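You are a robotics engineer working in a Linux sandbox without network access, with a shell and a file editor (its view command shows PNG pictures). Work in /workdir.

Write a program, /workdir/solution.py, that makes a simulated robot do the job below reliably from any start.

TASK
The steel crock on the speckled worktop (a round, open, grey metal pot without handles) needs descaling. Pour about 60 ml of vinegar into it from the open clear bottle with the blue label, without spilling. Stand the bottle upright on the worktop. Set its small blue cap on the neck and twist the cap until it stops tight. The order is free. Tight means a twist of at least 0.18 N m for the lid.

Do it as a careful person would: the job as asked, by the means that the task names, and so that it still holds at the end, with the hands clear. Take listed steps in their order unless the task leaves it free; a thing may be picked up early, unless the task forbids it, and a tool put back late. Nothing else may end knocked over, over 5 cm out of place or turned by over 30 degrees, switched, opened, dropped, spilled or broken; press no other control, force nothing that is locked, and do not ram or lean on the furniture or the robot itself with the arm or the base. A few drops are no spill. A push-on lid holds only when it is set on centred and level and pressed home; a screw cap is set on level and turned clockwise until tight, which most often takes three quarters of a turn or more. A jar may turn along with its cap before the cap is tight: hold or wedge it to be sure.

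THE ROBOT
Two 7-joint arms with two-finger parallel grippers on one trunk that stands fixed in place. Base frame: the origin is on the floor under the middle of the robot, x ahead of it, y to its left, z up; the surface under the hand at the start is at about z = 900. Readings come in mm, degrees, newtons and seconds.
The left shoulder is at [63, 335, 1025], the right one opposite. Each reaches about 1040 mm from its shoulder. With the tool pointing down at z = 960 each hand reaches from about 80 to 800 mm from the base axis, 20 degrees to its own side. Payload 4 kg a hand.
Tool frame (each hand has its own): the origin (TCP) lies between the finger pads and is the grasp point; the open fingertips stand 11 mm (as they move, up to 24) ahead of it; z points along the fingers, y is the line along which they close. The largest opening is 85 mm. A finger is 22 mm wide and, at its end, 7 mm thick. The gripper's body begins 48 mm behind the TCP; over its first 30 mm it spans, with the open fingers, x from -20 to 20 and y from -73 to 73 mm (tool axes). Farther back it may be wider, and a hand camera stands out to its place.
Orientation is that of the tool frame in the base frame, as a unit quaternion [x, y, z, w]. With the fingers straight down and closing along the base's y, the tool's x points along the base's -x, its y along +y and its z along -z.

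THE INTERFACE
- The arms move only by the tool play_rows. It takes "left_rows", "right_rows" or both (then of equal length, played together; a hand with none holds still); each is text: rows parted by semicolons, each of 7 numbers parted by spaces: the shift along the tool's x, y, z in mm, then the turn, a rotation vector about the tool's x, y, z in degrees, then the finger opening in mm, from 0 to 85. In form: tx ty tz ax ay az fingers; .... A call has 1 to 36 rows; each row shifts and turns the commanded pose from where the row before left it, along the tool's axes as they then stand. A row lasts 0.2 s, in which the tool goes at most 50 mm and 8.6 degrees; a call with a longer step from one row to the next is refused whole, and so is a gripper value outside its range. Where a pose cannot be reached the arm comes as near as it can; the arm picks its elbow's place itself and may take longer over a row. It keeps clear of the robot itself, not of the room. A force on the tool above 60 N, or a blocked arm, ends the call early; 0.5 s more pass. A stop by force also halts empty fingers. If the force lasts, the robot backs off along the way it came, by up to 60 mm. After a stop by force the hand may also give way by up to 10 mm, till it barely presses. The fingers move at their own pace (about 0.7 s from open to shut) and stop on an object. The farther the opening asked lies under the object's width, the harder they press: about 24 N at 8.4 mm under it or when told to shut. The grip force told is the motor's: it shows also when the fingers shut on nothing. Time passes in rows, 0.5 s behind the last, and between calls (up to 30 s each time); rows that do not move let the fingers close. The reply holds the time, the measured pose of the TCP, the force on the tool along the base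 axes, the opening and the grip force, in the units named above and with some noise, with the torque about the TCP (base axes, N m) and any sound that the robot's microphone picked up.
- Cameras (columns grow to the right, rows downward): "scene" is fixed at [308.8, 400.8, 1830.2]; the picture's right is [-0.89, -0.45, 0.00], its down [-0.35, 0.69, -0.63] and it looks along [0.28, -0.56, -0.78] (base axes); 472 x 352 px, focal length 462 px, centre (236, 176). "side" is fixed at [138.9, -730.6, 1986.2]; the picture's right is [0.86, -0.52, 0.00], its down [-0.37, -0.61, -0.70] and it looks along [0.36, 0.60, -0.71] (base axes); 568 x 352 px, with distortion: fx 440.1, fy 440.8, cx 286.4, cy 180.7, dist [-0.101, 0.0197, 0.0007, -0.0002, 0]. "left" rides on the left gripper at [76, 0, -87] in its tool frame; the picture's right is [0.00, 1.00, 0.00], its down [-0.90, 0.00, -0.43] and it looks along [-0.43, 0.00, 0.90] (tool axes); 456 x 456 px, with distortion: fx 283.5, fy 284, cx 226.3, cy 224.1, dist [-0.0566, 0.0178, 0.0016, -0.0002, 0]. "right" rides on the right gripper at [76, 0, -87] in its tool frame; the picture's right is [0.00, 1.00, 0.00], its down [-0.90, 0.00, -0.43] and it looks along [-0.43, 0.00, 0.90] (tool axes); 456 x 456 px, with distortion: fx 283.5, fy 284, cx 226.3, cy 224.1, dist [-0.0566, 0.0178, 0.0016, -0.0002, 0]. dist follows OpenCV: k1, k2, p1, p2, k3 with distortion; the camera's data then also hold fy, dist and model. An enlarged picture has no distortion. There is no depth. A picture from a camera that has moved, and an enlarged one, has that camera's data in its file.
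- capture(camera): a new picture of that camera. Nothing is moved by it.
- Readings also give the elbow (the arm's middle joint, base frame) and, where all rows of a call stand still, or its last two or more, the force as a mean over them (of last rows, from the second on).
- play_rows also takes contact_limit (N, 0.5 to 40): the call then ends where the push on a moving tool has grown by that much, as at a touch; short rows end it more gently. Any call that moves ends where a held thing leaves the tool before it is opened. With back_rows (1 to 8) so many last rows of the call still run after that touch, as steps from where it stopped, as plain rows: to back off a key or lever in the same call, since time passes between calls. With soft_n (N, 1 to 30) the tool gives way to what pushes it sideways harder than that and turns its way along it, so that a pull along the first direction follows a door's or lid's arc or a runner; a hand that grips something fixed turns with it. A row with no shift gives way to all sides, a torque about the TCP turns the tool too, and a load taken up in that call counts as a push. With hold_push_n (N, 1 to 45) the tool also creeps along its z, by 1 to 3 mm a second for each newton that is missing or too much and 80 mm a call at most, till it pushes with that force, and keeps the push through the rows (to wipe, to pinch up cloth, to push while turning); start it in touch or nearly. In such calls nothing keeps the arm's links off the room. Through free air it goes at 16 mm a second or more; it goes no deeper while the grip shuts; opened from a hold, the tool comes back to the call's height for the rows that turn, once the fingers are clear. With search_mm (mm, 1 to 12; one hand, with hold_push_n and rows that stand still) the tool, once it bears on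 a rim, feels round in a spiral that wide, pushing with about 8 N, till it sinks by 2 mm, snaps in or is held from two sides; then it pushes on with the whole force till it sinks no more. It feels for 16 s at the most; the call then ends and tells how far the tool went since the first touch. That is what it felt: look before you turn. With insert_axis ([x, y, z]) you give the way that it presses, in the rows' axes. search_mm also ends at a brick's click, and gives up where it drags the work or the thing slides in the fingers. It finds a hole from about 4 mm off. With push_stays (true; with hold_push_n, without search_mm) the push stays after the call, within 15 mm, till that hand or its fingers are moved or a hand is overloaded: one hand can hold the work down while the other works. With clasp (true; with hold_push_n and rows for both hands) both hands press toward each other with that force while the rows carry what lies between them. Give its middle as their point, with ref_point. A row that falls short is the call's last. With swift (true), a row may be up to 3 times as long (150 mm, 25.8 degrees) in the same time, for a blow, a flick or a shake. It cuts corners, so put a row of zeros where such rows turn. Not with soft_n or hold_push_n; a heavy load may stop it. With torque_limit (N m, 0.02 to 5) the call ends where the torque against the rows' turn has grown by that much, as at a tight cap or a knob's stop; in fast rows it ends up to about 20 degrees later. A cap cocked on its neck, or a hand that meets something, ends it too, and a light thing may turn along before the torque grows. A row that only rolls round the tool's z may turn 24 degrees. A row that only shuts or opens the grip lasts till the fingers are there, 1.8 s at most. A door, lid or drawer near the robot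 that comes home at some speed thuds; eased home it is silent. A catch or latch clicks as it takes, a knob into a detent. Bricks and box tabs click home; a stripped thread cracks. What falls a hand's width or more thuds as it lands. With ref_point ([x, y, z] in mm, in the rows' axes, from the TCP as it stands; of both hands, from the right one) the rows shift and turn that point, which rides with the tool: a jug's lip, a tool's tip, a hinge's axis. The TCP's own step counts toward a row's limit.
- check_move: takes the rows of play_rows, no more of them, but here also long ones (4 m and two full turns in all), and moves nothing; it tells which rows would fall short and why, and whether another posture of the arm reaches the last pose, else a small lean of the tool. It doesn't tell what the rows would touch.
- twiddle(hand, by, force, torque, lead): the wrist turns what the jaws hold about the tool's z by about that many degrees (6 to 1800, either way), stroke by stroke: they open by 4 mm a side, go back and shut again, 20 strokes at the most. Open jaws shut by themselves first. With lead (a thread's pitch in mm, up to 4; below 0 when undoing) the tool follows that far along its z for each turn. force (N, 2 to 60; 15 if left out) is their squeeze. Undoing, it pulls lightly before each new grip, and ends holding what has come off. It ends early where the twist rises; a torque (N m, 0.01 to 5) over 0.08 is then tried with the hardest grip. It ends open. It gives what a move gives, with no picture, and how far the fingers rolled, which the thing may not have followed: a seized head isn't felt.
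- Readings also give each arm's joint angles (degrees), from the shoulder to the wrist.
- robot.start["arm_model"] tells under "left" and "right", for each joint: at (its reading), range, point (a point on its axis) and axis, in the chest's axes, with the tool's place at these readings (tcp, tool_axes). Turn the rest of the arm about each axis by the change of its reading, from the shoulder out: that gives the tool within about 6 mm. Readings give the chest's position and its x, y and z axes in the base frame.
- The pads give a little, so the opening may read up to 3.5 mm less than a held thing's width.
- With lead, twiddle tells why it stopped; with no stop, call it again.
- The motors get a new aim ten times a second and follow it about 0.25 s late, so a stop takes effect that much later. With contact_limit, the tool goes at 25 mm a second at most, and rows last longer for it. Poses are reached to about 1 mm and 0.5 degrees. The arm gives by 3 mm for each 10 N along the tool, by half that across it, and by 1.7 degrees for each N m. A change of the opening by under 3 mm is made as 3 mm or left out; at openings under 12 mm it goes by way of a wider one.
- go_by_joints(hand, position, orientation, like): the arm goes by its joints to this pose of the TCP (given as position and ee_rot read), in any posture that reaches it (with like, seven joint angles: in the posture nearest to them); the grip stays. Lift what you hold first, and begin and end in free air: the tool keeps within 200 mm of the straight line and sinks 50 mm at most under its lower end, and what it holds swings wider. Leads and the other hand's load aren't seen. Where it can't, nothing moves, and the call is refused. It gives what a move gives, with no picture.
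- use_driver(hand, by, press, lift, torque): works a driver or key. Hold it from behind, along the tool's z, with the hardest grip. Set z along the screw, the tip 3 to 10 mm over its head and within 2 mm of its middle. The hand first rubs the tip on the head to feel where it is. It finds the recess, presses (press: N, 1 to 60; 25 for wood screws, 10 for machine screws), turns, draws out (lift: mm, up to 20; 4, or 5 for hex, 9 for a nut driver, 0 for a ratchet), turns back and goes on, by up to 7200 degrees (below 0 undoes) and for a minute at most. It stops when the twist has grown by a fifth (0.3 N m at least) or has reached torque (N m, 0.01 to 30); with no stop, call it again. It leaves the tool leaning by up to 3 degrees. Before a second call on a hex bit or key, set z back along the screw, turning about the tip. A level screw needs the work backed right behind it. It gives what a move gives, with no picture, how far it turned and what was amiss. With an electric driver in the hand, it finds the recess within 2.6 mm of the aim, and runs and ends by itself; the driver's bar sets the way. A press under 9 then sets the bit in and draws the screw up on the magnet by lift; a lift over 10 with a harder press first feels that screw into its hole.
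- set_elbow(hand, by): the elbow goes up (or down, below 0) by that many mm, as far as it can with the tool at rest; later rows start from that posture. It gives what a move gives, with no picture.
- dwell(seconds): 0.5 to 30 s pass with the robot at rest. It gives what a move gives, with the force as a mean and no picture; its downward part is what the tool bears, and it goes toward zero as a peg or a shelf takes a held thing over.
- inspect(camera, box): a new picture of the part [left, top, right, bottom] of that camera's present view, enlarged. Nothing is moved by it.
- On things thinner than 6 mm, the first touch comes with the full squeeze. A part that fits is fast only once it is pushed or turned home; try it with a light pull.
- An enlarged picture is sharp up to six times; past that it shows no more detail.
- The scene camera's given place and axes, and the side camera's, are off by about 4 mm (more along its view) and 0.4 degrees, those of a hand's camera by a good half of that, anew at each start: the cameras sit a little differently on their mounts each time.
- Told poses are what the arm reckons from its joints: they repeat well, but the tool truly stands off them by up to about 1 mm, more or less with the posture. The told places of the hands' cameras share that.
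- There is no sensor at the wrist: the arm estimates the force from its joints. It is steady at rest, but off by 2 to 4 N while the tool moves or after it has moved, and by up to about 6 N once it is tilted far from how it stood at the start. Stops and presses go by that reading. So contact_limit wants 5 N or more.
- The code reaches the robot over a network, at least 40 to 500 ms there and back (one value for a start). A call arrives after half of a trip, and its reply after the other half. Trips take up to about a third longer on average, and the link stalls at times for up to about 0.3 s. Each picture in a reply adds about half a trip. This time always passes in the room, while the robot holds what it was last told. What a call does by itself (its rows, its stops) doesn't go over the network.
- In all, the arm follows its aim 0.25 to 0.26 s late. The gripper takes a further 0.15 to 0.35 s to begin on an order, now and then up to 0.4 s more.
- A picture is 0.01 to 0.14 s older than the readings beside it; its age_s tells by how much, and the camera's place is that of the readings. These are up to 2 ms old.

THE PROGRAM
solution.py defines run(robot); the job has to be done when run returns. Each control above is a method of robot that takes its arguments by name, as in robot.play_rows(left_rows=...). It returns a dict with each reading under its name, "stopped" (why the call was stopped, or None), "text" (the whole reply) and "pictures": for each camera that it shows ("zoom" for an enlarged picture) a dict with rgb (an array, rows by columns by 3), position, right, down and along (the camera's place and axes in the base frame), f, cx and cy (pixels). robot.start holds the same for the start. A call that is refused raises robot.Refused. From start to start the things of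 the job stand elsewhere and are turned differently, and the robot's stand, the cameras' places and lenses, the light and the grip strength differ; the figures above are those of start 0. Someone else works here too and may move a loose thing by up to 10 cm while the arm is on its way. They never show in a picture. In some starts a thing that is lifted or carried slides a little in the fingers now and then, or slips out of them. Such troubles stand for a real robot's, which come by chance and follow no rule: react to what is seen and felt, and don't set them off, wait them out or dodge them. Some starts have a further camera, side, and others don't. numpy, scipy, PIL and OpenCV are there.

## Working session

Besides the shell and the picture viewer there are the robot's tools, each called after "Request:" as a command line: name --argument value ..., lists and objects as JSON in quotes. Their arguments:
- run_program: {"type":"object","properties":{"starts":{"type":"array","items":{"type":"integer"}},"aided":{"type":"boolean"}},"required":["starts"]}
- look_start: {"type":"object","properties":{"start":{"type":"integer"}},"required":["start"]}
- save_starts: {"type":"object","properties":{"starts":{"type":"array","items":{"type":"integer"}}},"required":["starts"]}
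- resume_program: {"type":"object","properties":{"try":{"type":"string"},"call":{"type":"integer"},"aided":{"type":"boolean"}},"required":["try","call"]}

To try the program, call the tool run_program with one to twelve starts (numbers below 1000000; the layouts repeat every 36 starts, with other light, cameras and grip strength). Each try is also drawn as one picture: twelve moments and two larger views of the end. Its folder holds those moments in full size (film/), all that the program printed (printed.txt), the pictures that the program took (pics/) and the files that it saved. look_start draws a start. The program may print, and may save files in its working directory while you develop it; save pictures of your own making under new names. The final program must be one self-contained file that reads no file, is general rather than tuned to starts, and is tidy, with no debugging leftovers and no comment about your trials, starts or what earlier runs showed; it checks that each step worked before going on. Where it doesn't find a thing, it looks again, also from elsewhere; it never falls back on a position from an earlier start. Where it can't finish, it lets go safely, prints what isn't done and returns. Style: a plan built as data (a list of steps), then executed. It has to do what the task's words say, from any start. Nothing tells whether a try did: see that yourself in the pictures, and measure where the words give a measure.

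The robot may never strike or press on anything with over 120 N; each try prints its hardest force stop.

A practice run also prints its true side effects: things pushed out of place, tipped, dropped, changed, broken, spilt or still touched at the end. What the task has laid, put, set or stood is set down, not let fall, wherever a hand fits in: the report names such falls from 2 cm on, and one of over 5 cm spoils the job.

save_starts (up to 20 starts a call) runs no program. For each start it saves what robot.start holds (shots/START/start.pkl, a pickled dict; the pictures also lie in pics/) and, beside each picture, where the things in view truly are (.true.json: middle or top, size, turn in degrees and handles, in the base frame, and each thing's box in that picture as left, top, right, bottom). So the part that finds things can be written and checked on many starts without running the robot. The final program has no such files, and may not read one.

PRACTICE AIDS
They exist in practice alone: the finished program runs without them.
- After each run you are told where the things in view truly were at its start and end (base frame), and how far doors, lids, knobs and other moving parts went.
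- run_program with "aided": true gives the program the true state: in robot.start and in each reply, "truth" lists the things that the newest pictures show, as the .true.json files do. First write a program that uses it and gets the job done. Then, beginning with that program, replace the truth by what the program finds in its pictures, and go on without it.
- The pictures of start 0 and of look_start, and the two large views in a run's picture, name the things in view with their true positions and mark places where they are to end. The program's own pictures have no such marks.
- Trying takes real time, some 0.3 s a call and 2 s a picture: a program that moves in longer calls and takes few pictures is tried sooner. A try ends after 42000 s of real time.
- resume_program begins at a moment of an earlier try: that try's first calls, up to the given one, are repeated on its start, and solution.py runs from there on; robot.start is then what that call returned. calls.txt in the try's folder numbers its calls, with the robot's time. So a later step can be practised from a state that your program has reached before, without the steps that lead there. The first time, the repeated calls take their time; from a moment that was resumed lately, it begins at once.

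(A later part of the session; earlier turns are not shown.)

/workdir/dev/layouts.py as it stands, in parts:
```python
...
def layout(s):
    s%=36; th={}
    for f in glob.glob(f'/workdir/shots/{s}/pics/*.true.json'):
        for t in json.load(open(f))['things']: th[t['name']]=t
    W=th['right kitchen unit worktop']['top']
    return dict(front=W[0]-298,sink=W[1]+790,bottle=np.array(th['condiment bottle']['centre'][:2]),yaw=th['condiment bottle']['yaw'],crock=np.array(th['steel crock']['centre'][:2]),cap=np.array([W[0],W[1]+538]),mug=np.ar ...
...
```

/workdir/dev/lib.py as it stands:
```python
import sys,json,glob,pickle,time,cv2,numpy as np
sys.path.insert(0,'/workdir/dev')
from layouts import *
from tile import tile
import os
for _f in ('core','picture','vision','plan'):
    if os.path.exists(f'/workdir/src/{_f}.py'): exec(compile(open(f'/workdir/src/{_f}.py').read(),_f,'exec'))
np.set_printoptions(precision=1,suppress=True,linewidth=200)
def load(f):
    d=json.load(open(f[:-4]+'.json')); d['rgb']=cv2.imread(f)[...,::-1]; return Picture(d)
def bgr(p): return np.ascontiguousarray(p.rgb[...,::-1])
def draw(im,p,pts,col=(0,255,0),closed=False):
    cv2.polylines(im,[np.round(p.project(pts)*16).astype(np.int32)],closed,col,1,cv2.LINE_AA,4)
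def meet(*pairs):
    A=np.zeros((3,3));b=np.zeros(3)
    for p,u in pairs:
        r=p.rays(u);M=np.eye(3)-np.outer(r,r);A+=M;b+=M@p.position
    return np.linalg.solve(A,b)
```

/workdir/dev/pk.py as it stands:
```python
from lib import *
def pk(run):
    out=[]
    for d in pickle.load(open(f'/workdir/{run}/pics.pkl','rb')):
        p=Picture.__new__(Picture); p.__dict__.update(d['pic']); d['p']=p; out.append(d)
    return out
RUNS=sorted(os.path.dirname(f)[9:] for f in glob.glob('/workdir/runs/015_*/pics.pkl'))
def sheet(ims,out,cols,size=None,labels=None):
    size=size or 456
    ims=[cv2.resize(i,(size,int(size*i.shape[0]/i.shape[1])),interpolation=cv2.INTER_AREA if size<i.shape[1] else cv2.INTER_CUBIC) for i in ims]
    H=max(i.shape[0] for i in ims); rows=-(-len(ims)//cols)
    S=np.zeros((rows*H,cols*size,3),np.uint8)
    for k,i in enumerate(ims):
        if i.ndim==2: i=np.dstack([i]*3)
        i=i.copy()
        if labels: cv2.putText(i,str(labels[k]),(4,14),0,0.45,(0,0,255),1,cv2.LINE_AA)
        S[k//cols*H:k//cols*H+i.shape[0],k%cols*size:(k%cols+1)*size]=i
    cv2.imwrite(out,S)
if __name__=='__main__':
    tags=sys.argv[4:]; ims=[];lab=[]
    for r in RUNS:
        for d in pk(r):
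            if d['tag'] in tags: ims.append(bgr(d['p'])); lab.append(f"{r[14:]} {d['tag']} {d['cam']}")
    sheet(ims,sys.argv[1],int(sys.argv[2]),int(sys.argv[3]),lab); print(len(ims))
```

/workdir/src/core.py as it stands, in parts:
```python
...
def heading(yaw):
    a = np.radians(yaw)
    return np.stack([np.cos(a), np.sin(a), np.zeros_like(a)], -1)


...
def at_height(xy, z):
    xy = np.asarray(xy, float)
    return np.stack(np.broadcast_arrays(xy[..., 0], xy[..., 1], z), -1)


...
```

View /workdir/v/a.png

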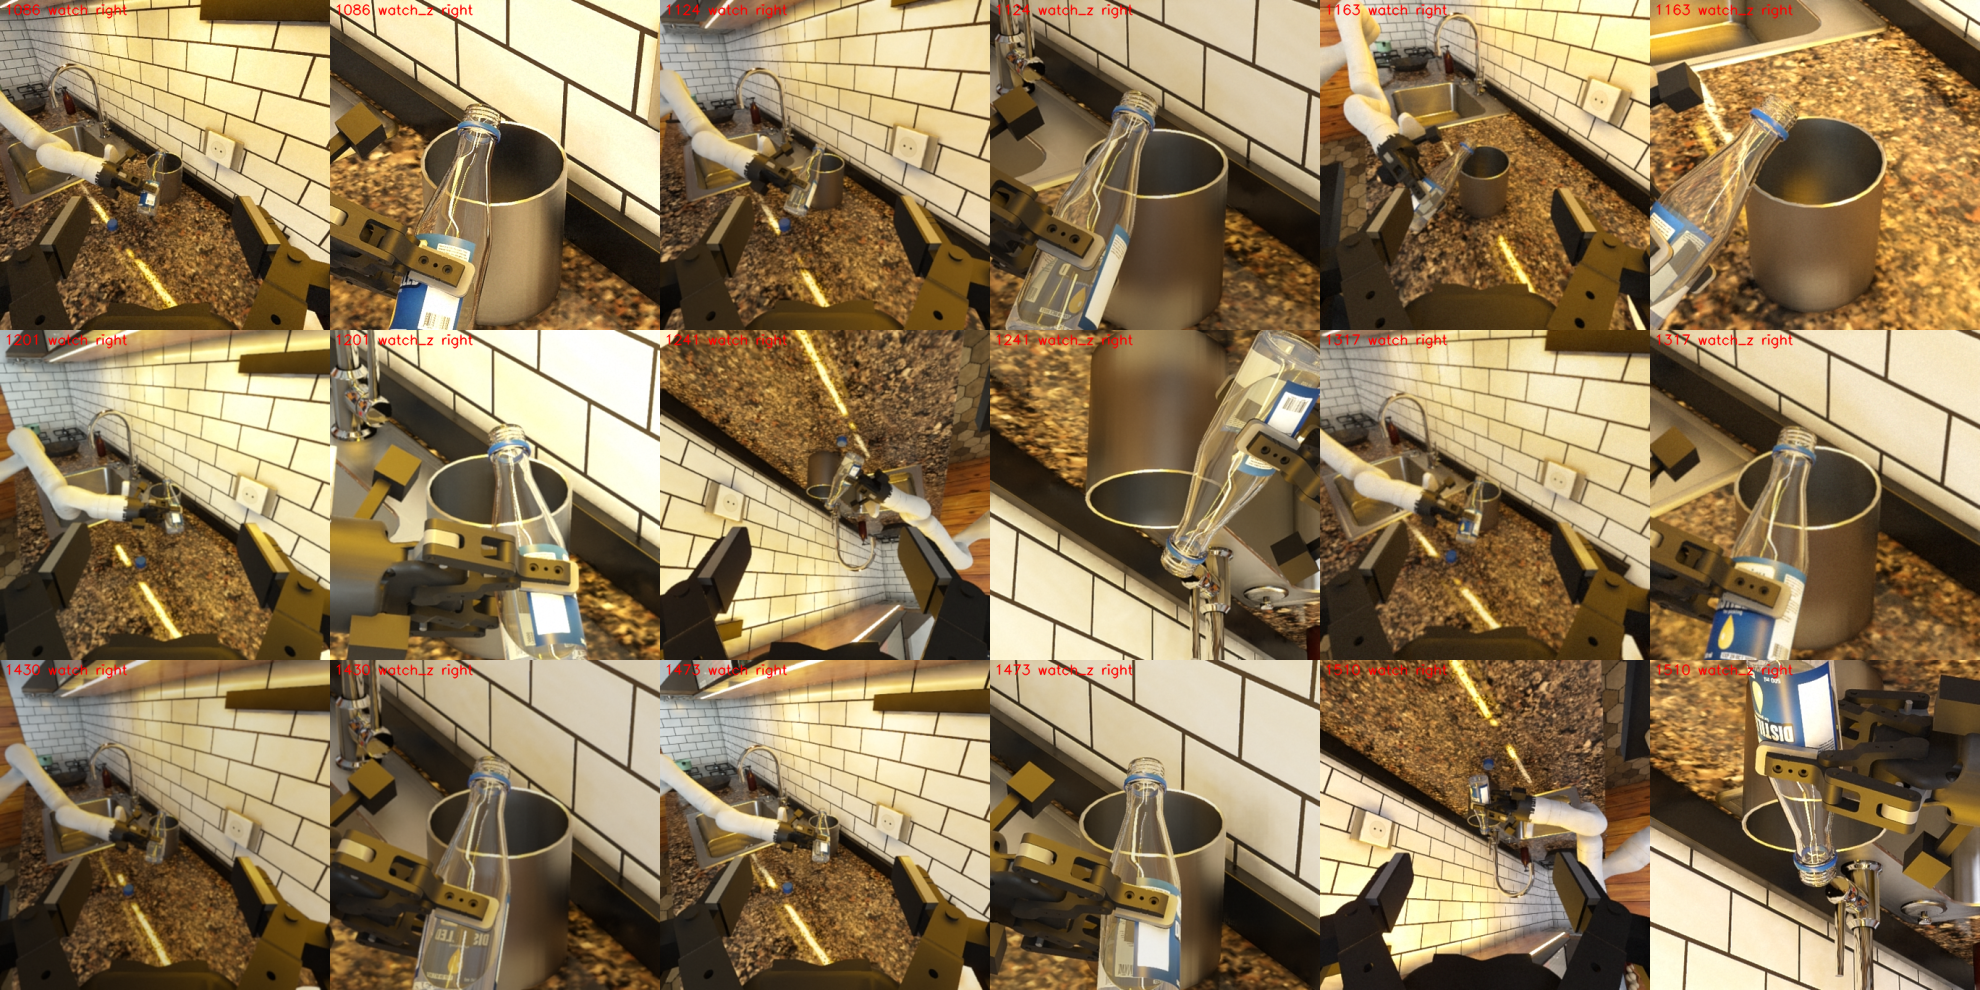

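View /workdir/v/b.png

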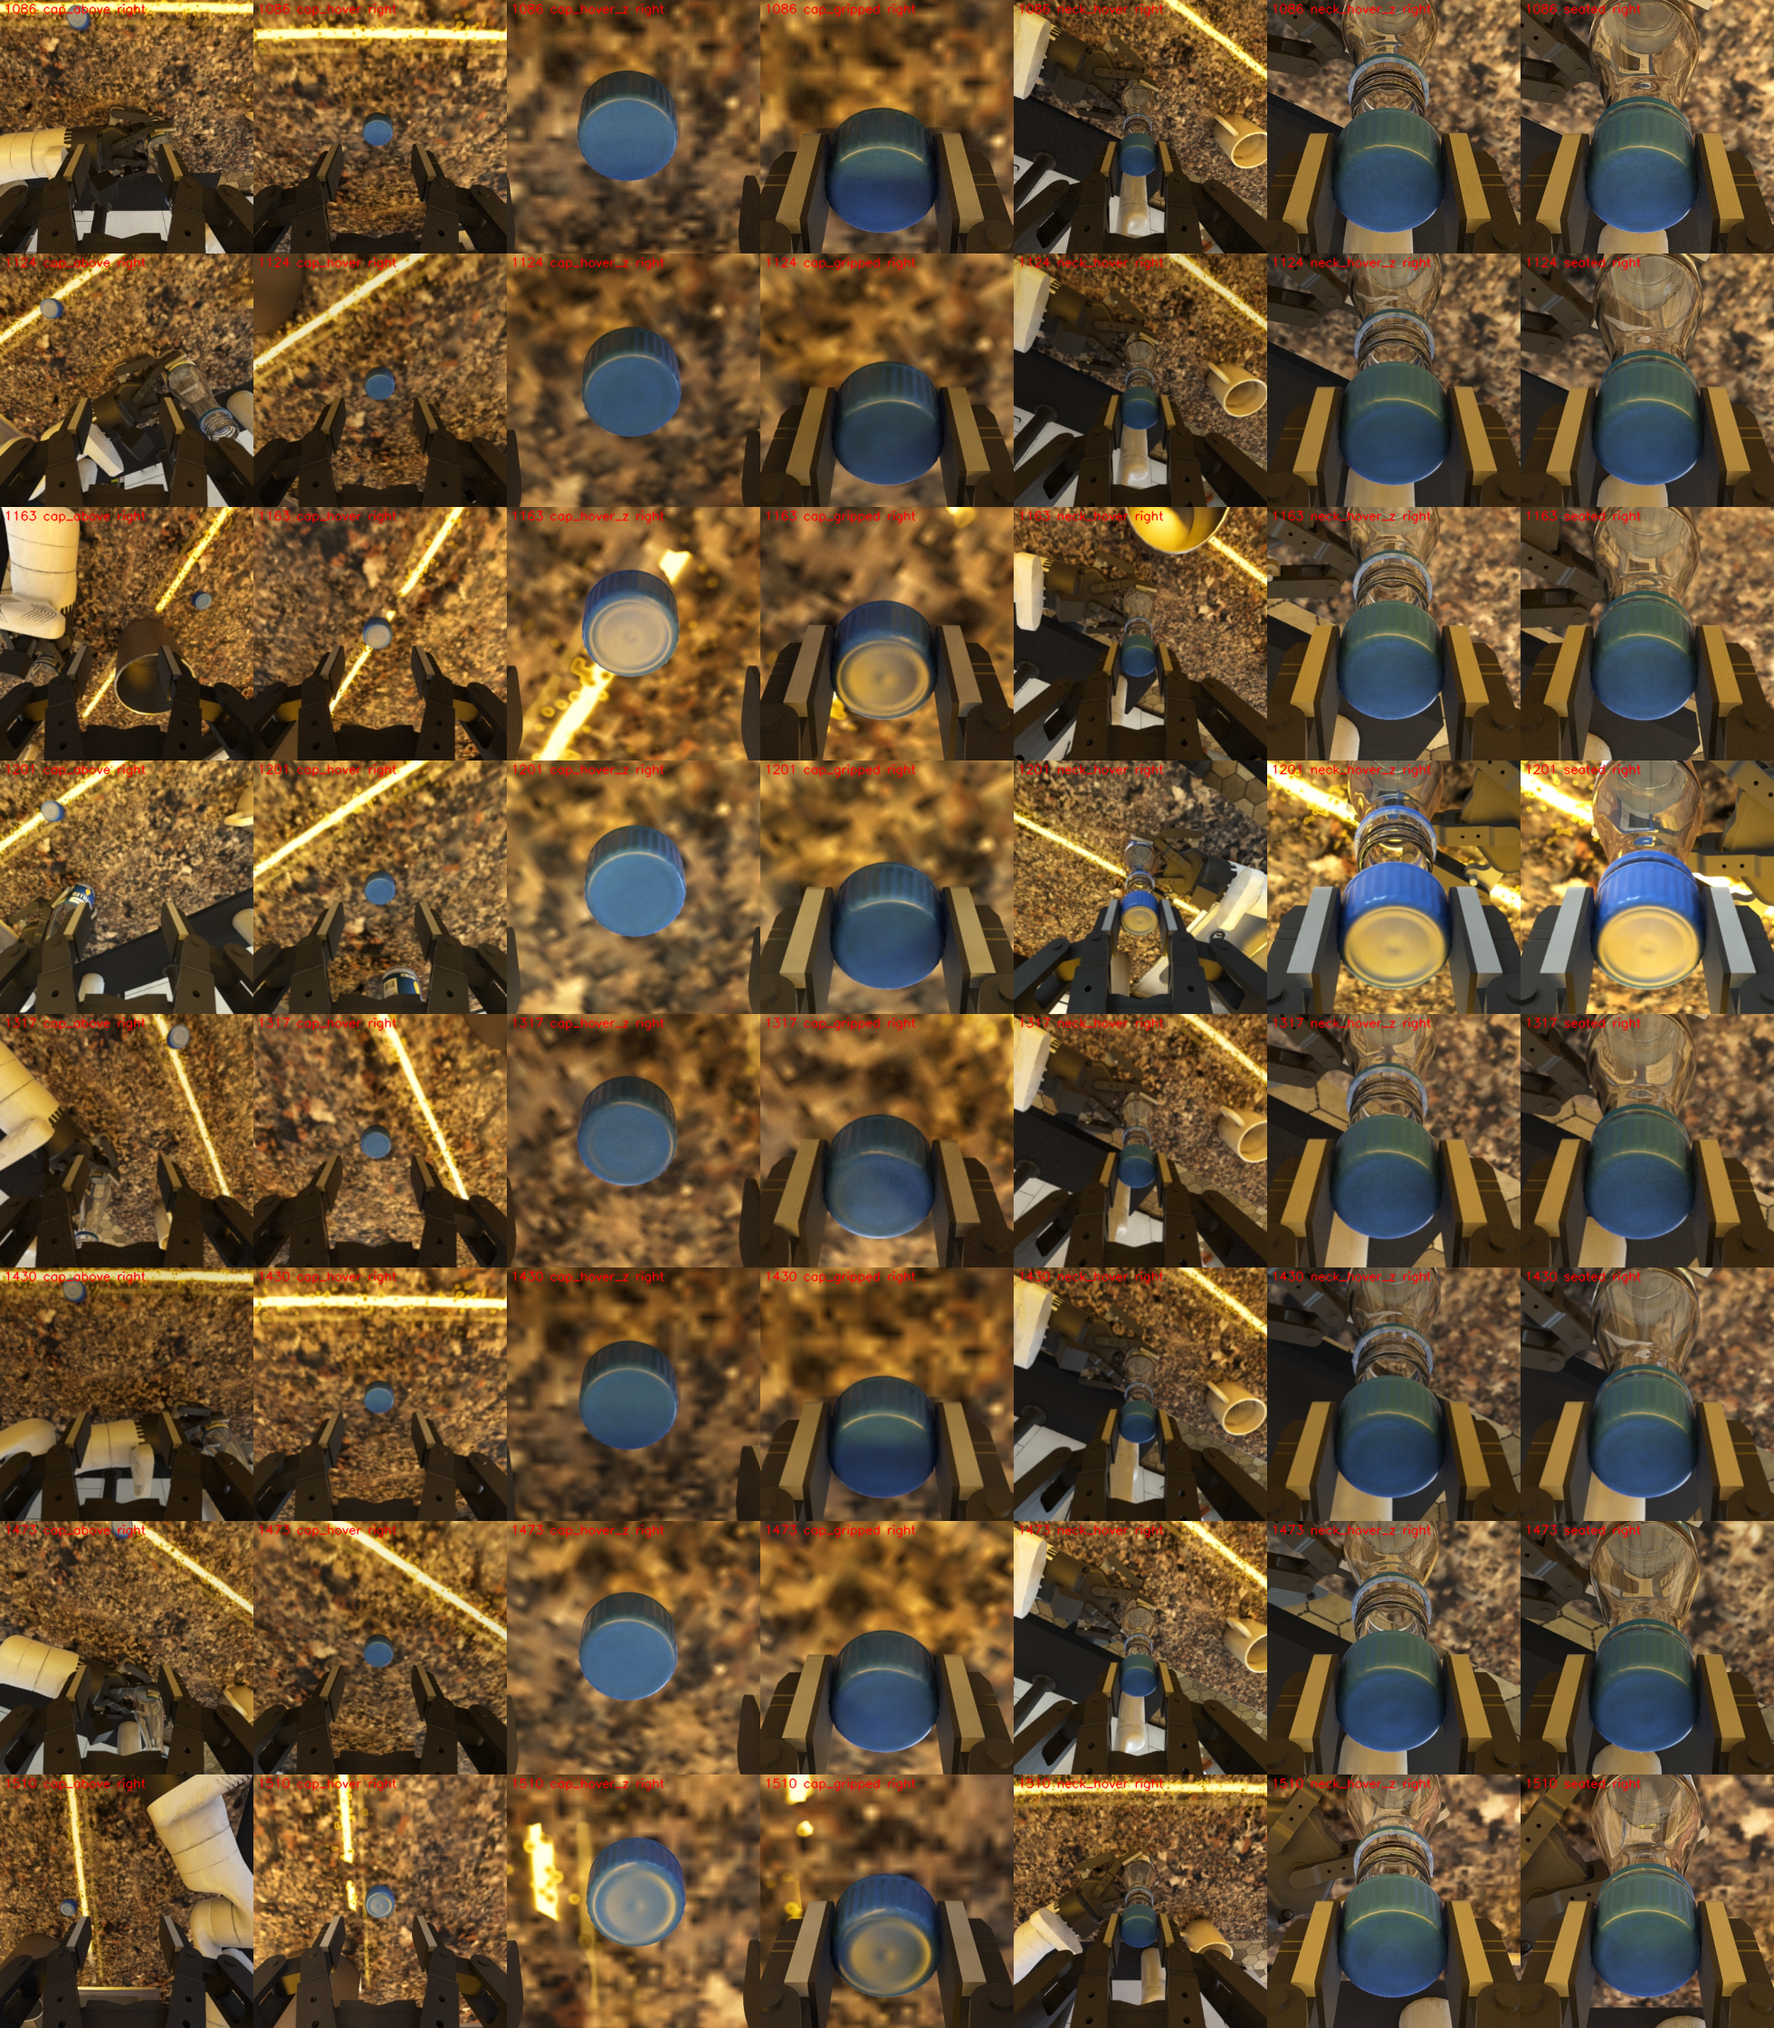

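```bash
cd /workdir/dev; python - <<'EOF'
from pk import *
ims=[];lab=[]
for r in RUNS:
    seen=set()
    for d in pk(r):
        if d['tag'] in ('gripped','beside') and d['tag'] not in seen:
            seen.add(d['tag']); im=bgr(d['p']).astype(float); im=np.clip(im*130/np.percentile(im[100:330,150:300],80),0,255).astype(np.uint8)
            ims.append(im[:,60:396]); lab.append(r[14:]+d['tag'])
sheet(ims,'../v/a.png',6,330,lab)
for s in range(36):
    L=layout(s); print(s,*[f"{k}={np.round(v).astype(int) if v is not None else None}" for k,v in L.items()])
EOF
```

```text
0 front=332 sink=222 bottle=[ 510 -167] yaw=-23 crock=[858 102] cap=[630 -30] mug=[ 473 -407] plate=[ 790 -550]
1 front=282 sink=272 bottle=[ 318 -163] yaw=171 crock=[ 744 -206] cap=[580  20] mug=[ 423 -516] plate=[ 740 -500]
2 front=282 sink=272 bottle=[405  34] yaw=174 crock=[ 722 -141] cap=[580  20] mug=None plate=[ 740 -500]
3 front=332 sink=272 bottle=[ 529 -381] yaw=68 crock=[749  23] cap=[630  20] mug=[ 473 -522] plate=[ 790 -500]
4 front=332 sink=272 bottle=[ 501 -462] yaw=36 crock=[ 730 -202] cap=[630  20] mug=[ 473 -603] plate=[ 790 -500]
5 front=282 sink=272 bottle=[ 674 -179] yaw=-95 crock=[686  -8] cap=[580  20] mug=[ 423 -471] plate=[ 740 -500]
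6 front=282 sink=222 bottle=[666 -55] yaw=-133 crock=[793 -13] cap=[580 -30] mug=[ 423 -371] plate=[ 740 -550]
7 front=282 sink=272 bottle=[ 390 -116] yaw=139 crock=[ 623 -227] cap=[580  20] mug=None plate=[ 740 -500]
8 front=282 sink=222 bottle=[372  47] yaw=76 crock=[737  19] cap=[580 -30] mug=[ 423 -351] plate=[ 740 -550]
9 front=332 sink=272 bottle=[431 -86] yaw=96 crock=[ 662 -149] cap=[630  20] mug=None plate=[ 790 -500]
10 front=382 sink=322 bottle=[ 682 -128] yaw=158 crock=[724 185] cap=[680  70] mug=None plate=[ 840 -450]
11 front=332 sink=272 bottle=[ 417 -100] yaw=-178 crock=[ 593 -112] cap=[630  20] mug=None plate=[ 790 -500]
12 front=282 sink=322 bottle=[545 145] yaw=5 crock=[786 257] cap=[580  70] mug=[ 380 -363] plate=[ 740 -450]
13 front=332 sink=222 bottle=[ 652 -198] yaw=42 crock=[815 116] cap=[630 -30] mug=[ 473 -311] plate=[ 790 -550]
14 front=282 sink=272 bottle=[ 520 -100] yaw=110 crock=[798 -50] cap=[580  20] mug=[ 423 -384] plate=[ 740 -500]
15 front=382 sink=322 bottle=[816 -96] yaw=-37 crock=[799 268] cap=[680  70] mug=[ 523 -403] plate=[ 840 -450]
16 front=332 sink=222 bottle=[417 -72] yaw=-169 crock=[811 -50] cap=[630 -30] mug=None plate=[ 790 -550]
17 front=332 sink=322 bottle=[456  -9] yaw=174 crock=[731 154] cap=[630  70] mug=[ 473 -323] plate=[ 790 -450]
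18 front=282 sink=272 bottle=[586 -88] yaw=-83 crock=[772  34] cap=[580  20] mug=[ 423 -318] plate=[ 740 -500]
19 front=332 sink=322 bottle=[652 292] yaw=-127 crock=[740 102] cap=[630  70] mug=[ 473 -226] plate=[ 790 -450]
20 front=382 sink=272 bottle=[538 -76] yaw=-63 crock=[ 832 -157] cap=[680  20] mug=None plate=[ 840 -500]
21 front=332 sink=172 bottle=[355 -64] yaw=-133 crock=[806 -14] cap=[630 -80] mug=[ 473 -409] plate=[ 790 -600]
22 front=282 sink=272 bottle=[569  80] yaw=0 crock=[806 211] cap=[580  20] mug=None plate=[ 740 -500]
23 front=382 sink=272 bottle=[595  60] yaw=-70 crock=[784 184] cap=[680  20] mug=None plate=[ 840 -500]
24 front=332 sink=272 bottle=[ 583 -507] yaw=-85 crock=[ 745 -305] cap=[630  20] mug=[ 473 -606] plate=[ 790 -500]
25 front=332 sink=272 bottle=[ 608 -126] yaw=-87 crock=[807 -13] cap=[630  20] mug=None plate=[ 790 -500]
26 front=282 sink=272 bottle=[307 -45] yaw=81 crock=[784 157] cap=[580  20] mug=[ 376 -413] plate=[ 740 -500]
27 front=332 sink=272 bottle=[416 -55] yaw=164 crock=[866 -23] cap=[630  20] mug=[ 473 -288] plate=[ 790 -500]
28 front=382 sink=322 bottle=[640 -27] yaw=-69 crock=[861 195] cap=[680  70] mug=None plate=[ 840 -450]
29 front=332 sink=272 bottle=[391  56] yaw=-92 crock=[798  21] cap=[630  20] mug=[ 376 -413] plate=[ 790 -500]
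30 front=332 sink=272 bottle=[ 512 -187] yaw=-96 crock=[768  89] cap=[630  20] mug=None plate=[ 790 -500]
31 front=382 sink=272 bottle=[ 644 -257] yaw=-171 crock=[ 674 -110] cap=[680  20] mug=None plate=[ 840 -500]
32 front=332 sink=272 bottle=[ 744 -260] yaw=-3 crock=[749  10] cap=[630  20] mug=None plate=[ 790 -500]
33 front=332 sink=272 bottle=[ 347 -103] yaw=-3 crock=[852 133] cap=[630  20] mug=[ 473 -371] plate=[ 790 -500]
34 front=282 sink=272 bottle=[ 591 -205] yaw=-15 crock=[666 150] cap=[580  20] mug=[ 306 -413] plate=[ 740 -500]
35 front=332 sink=222 bottle=[398  60] yaw=26 crock=[854  33] cap=[630 -30] mug=[ 473 -387] plate=[ 790 -550]
```

View /workdir/v/a.png

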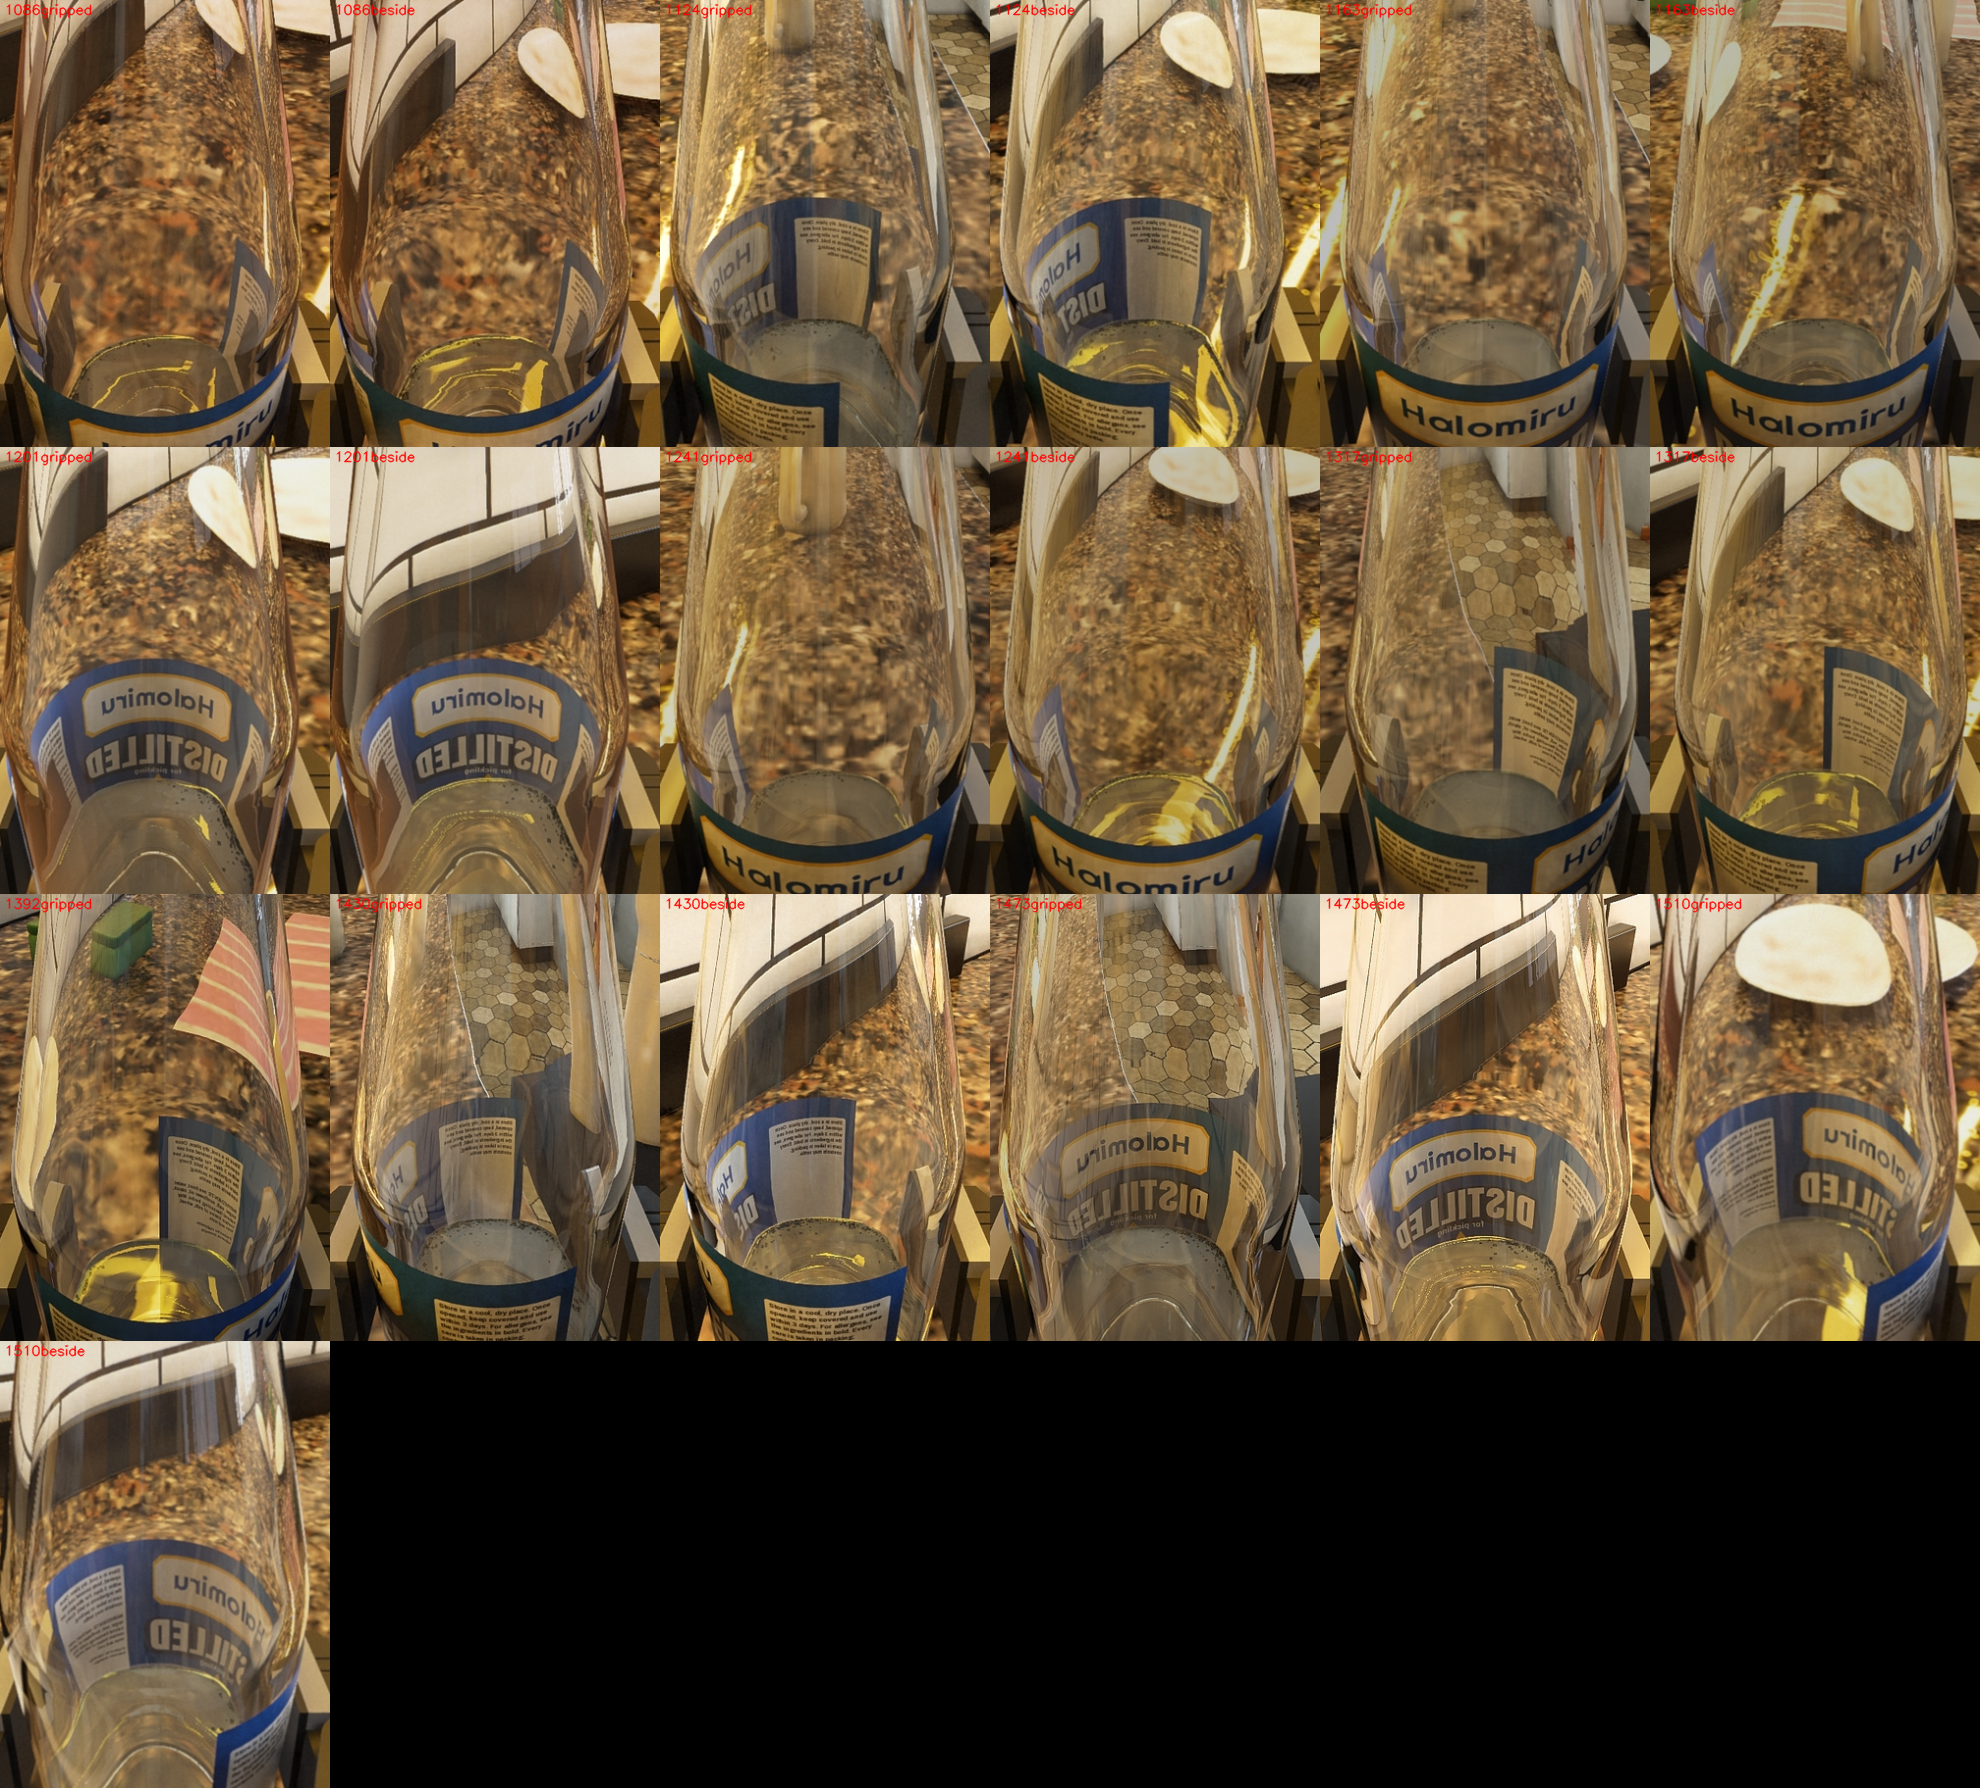

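```bash
cd /workdir/dev; python - <<'EOF'
from pk import *
def circle(c,r,n=90): return c+heading(np.linspace(0,360,n))*r
ims=[];lab=[]
for r in RUNS[:4]:
    for d in pk(r):
        p=d['p'];T=d['T']
        if d['tag'] in('above_ring','cap_hover_z','neck_hover_z','survey_crock','survey_bottle'):
            im=bgr(p); b=np.array(T['condiment bottle']['centre']);c=np.array(T['steel crock']['centre'])
            if d['tag'] in('above_ring','neck_hover_z','survey_bottle'):
                for z in (163,167): draw(im,p,circle(at_height(b,900+z),16))
            if d['tag'] in('cap_hover_z','neck_hover_z'):
                l=np.array(T['lid']['centre'])
                for z in (-9,9): draw(im,p,circle(l+UP*z,16),(0,0,255))
            if d['tag']=='survey_crock': draw(im,p,circle(at_height(c,1025),58))
            ims.append(im);lab.append(r[14:]+d['tag'])
sheet(ims,'../v/a.png',5,400,lab)
print(pk(RUNS[0])[5]['T'])
EOF
```

```text
{'condiment bottle': {'name': 'condiment bottle', 'centre': [666.0, -55.0, 993.0], 'size': [53.0, 53.0, 186.0], 'yaw': -133.0, 'tilt': 0, 'foot_top_z': [900.0, 1086.0]}, 'steel crock': {'name': 'steel crock', 'centre': [793.0, -13.0, 962.0], 'size': [116.0, 116.0, 125.0], 'yaw': -169.0, 'tilt': 0, 'foot_top_z': [900.0, 1025.0]}, 'right kitchen unit worktop': {'name': 'right kitchen unit worktop', 'top': [580.0, -568.0, 900.0], 'size': [1536.0, 596.0], 'yaw': -90.0}, 'mug': {'name': 'mug', 'centre': [423.0, -371.0, 944.0], 'size': [118.0, 80.0, 88.0], 'yaw': 79.0, 'tilt': 0, 'foot_top_z': [900.0, 988.0]}, 'lid': {'name': 'lid', 'centre': [580.0, -30.0, 909.0], 'size': [32.0, 32.0, 18.0], 'yaw': -90.0, 'tilt': 0, 'foot_top_z': [900.0, 918.0]}, 'spice jar': {'name': 'spice jar', 'centre': [680.0, 200.0, 1554.0], 'size': [44.0, 44.0, 88.0], 'yaw':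 -101.0, 'tilt': 0, 'foot_top_z': [1510.0, 1598.0]}, 'preserving jar': {'name': 'preserving jar', 'centre': [720.0, 320.0, 1560.0], 'size': [72.0, 72.0, 100.0], 'yaw': -99.0, 'tilt': 0, 'foot_top_z': [1510.0, 1610.0]}, 'tumbler': {'name': 'tumbler', 'centre': [680.0, -65.0, 1558.0], 'size': [74.0, 70.0, 95.0], 'yaw': 112.0, 'tilt': 0, 'foot_top_z': [1510.0, 1605.0]}, 'tap spout': {'name': 'tap spout', 'centre': [742.0, 499.0, 1172.0], 'handles': [[630.0, 499.0, 1136.0]], 'moves': 'turns', 'axis': [0.0, 0.0, 1.0], 'pivot': [820.0, 499.0, 992.0], 'now': 0.0, 'shut_open': [0.0, 60.0]}, 'wine glass': {'name': 'wine glass', 'centre': [680.0, -320.0, 1600.0], 'size': [76.0, 76.0, 180.0], 'yaw': -14.0, 'tilt': 0, 'foot_top_z': [1510.0, 1690.0]}, 'highball glass': {'name': 'highball glass', 'centre': [790.0, -241.0, 1578.0], 'size': [66.0, 63.0, 135.0], 'yaw': 23.0, 'tilt': 0, 'foot_top_z': [1510.0, 1645.0]}}
```

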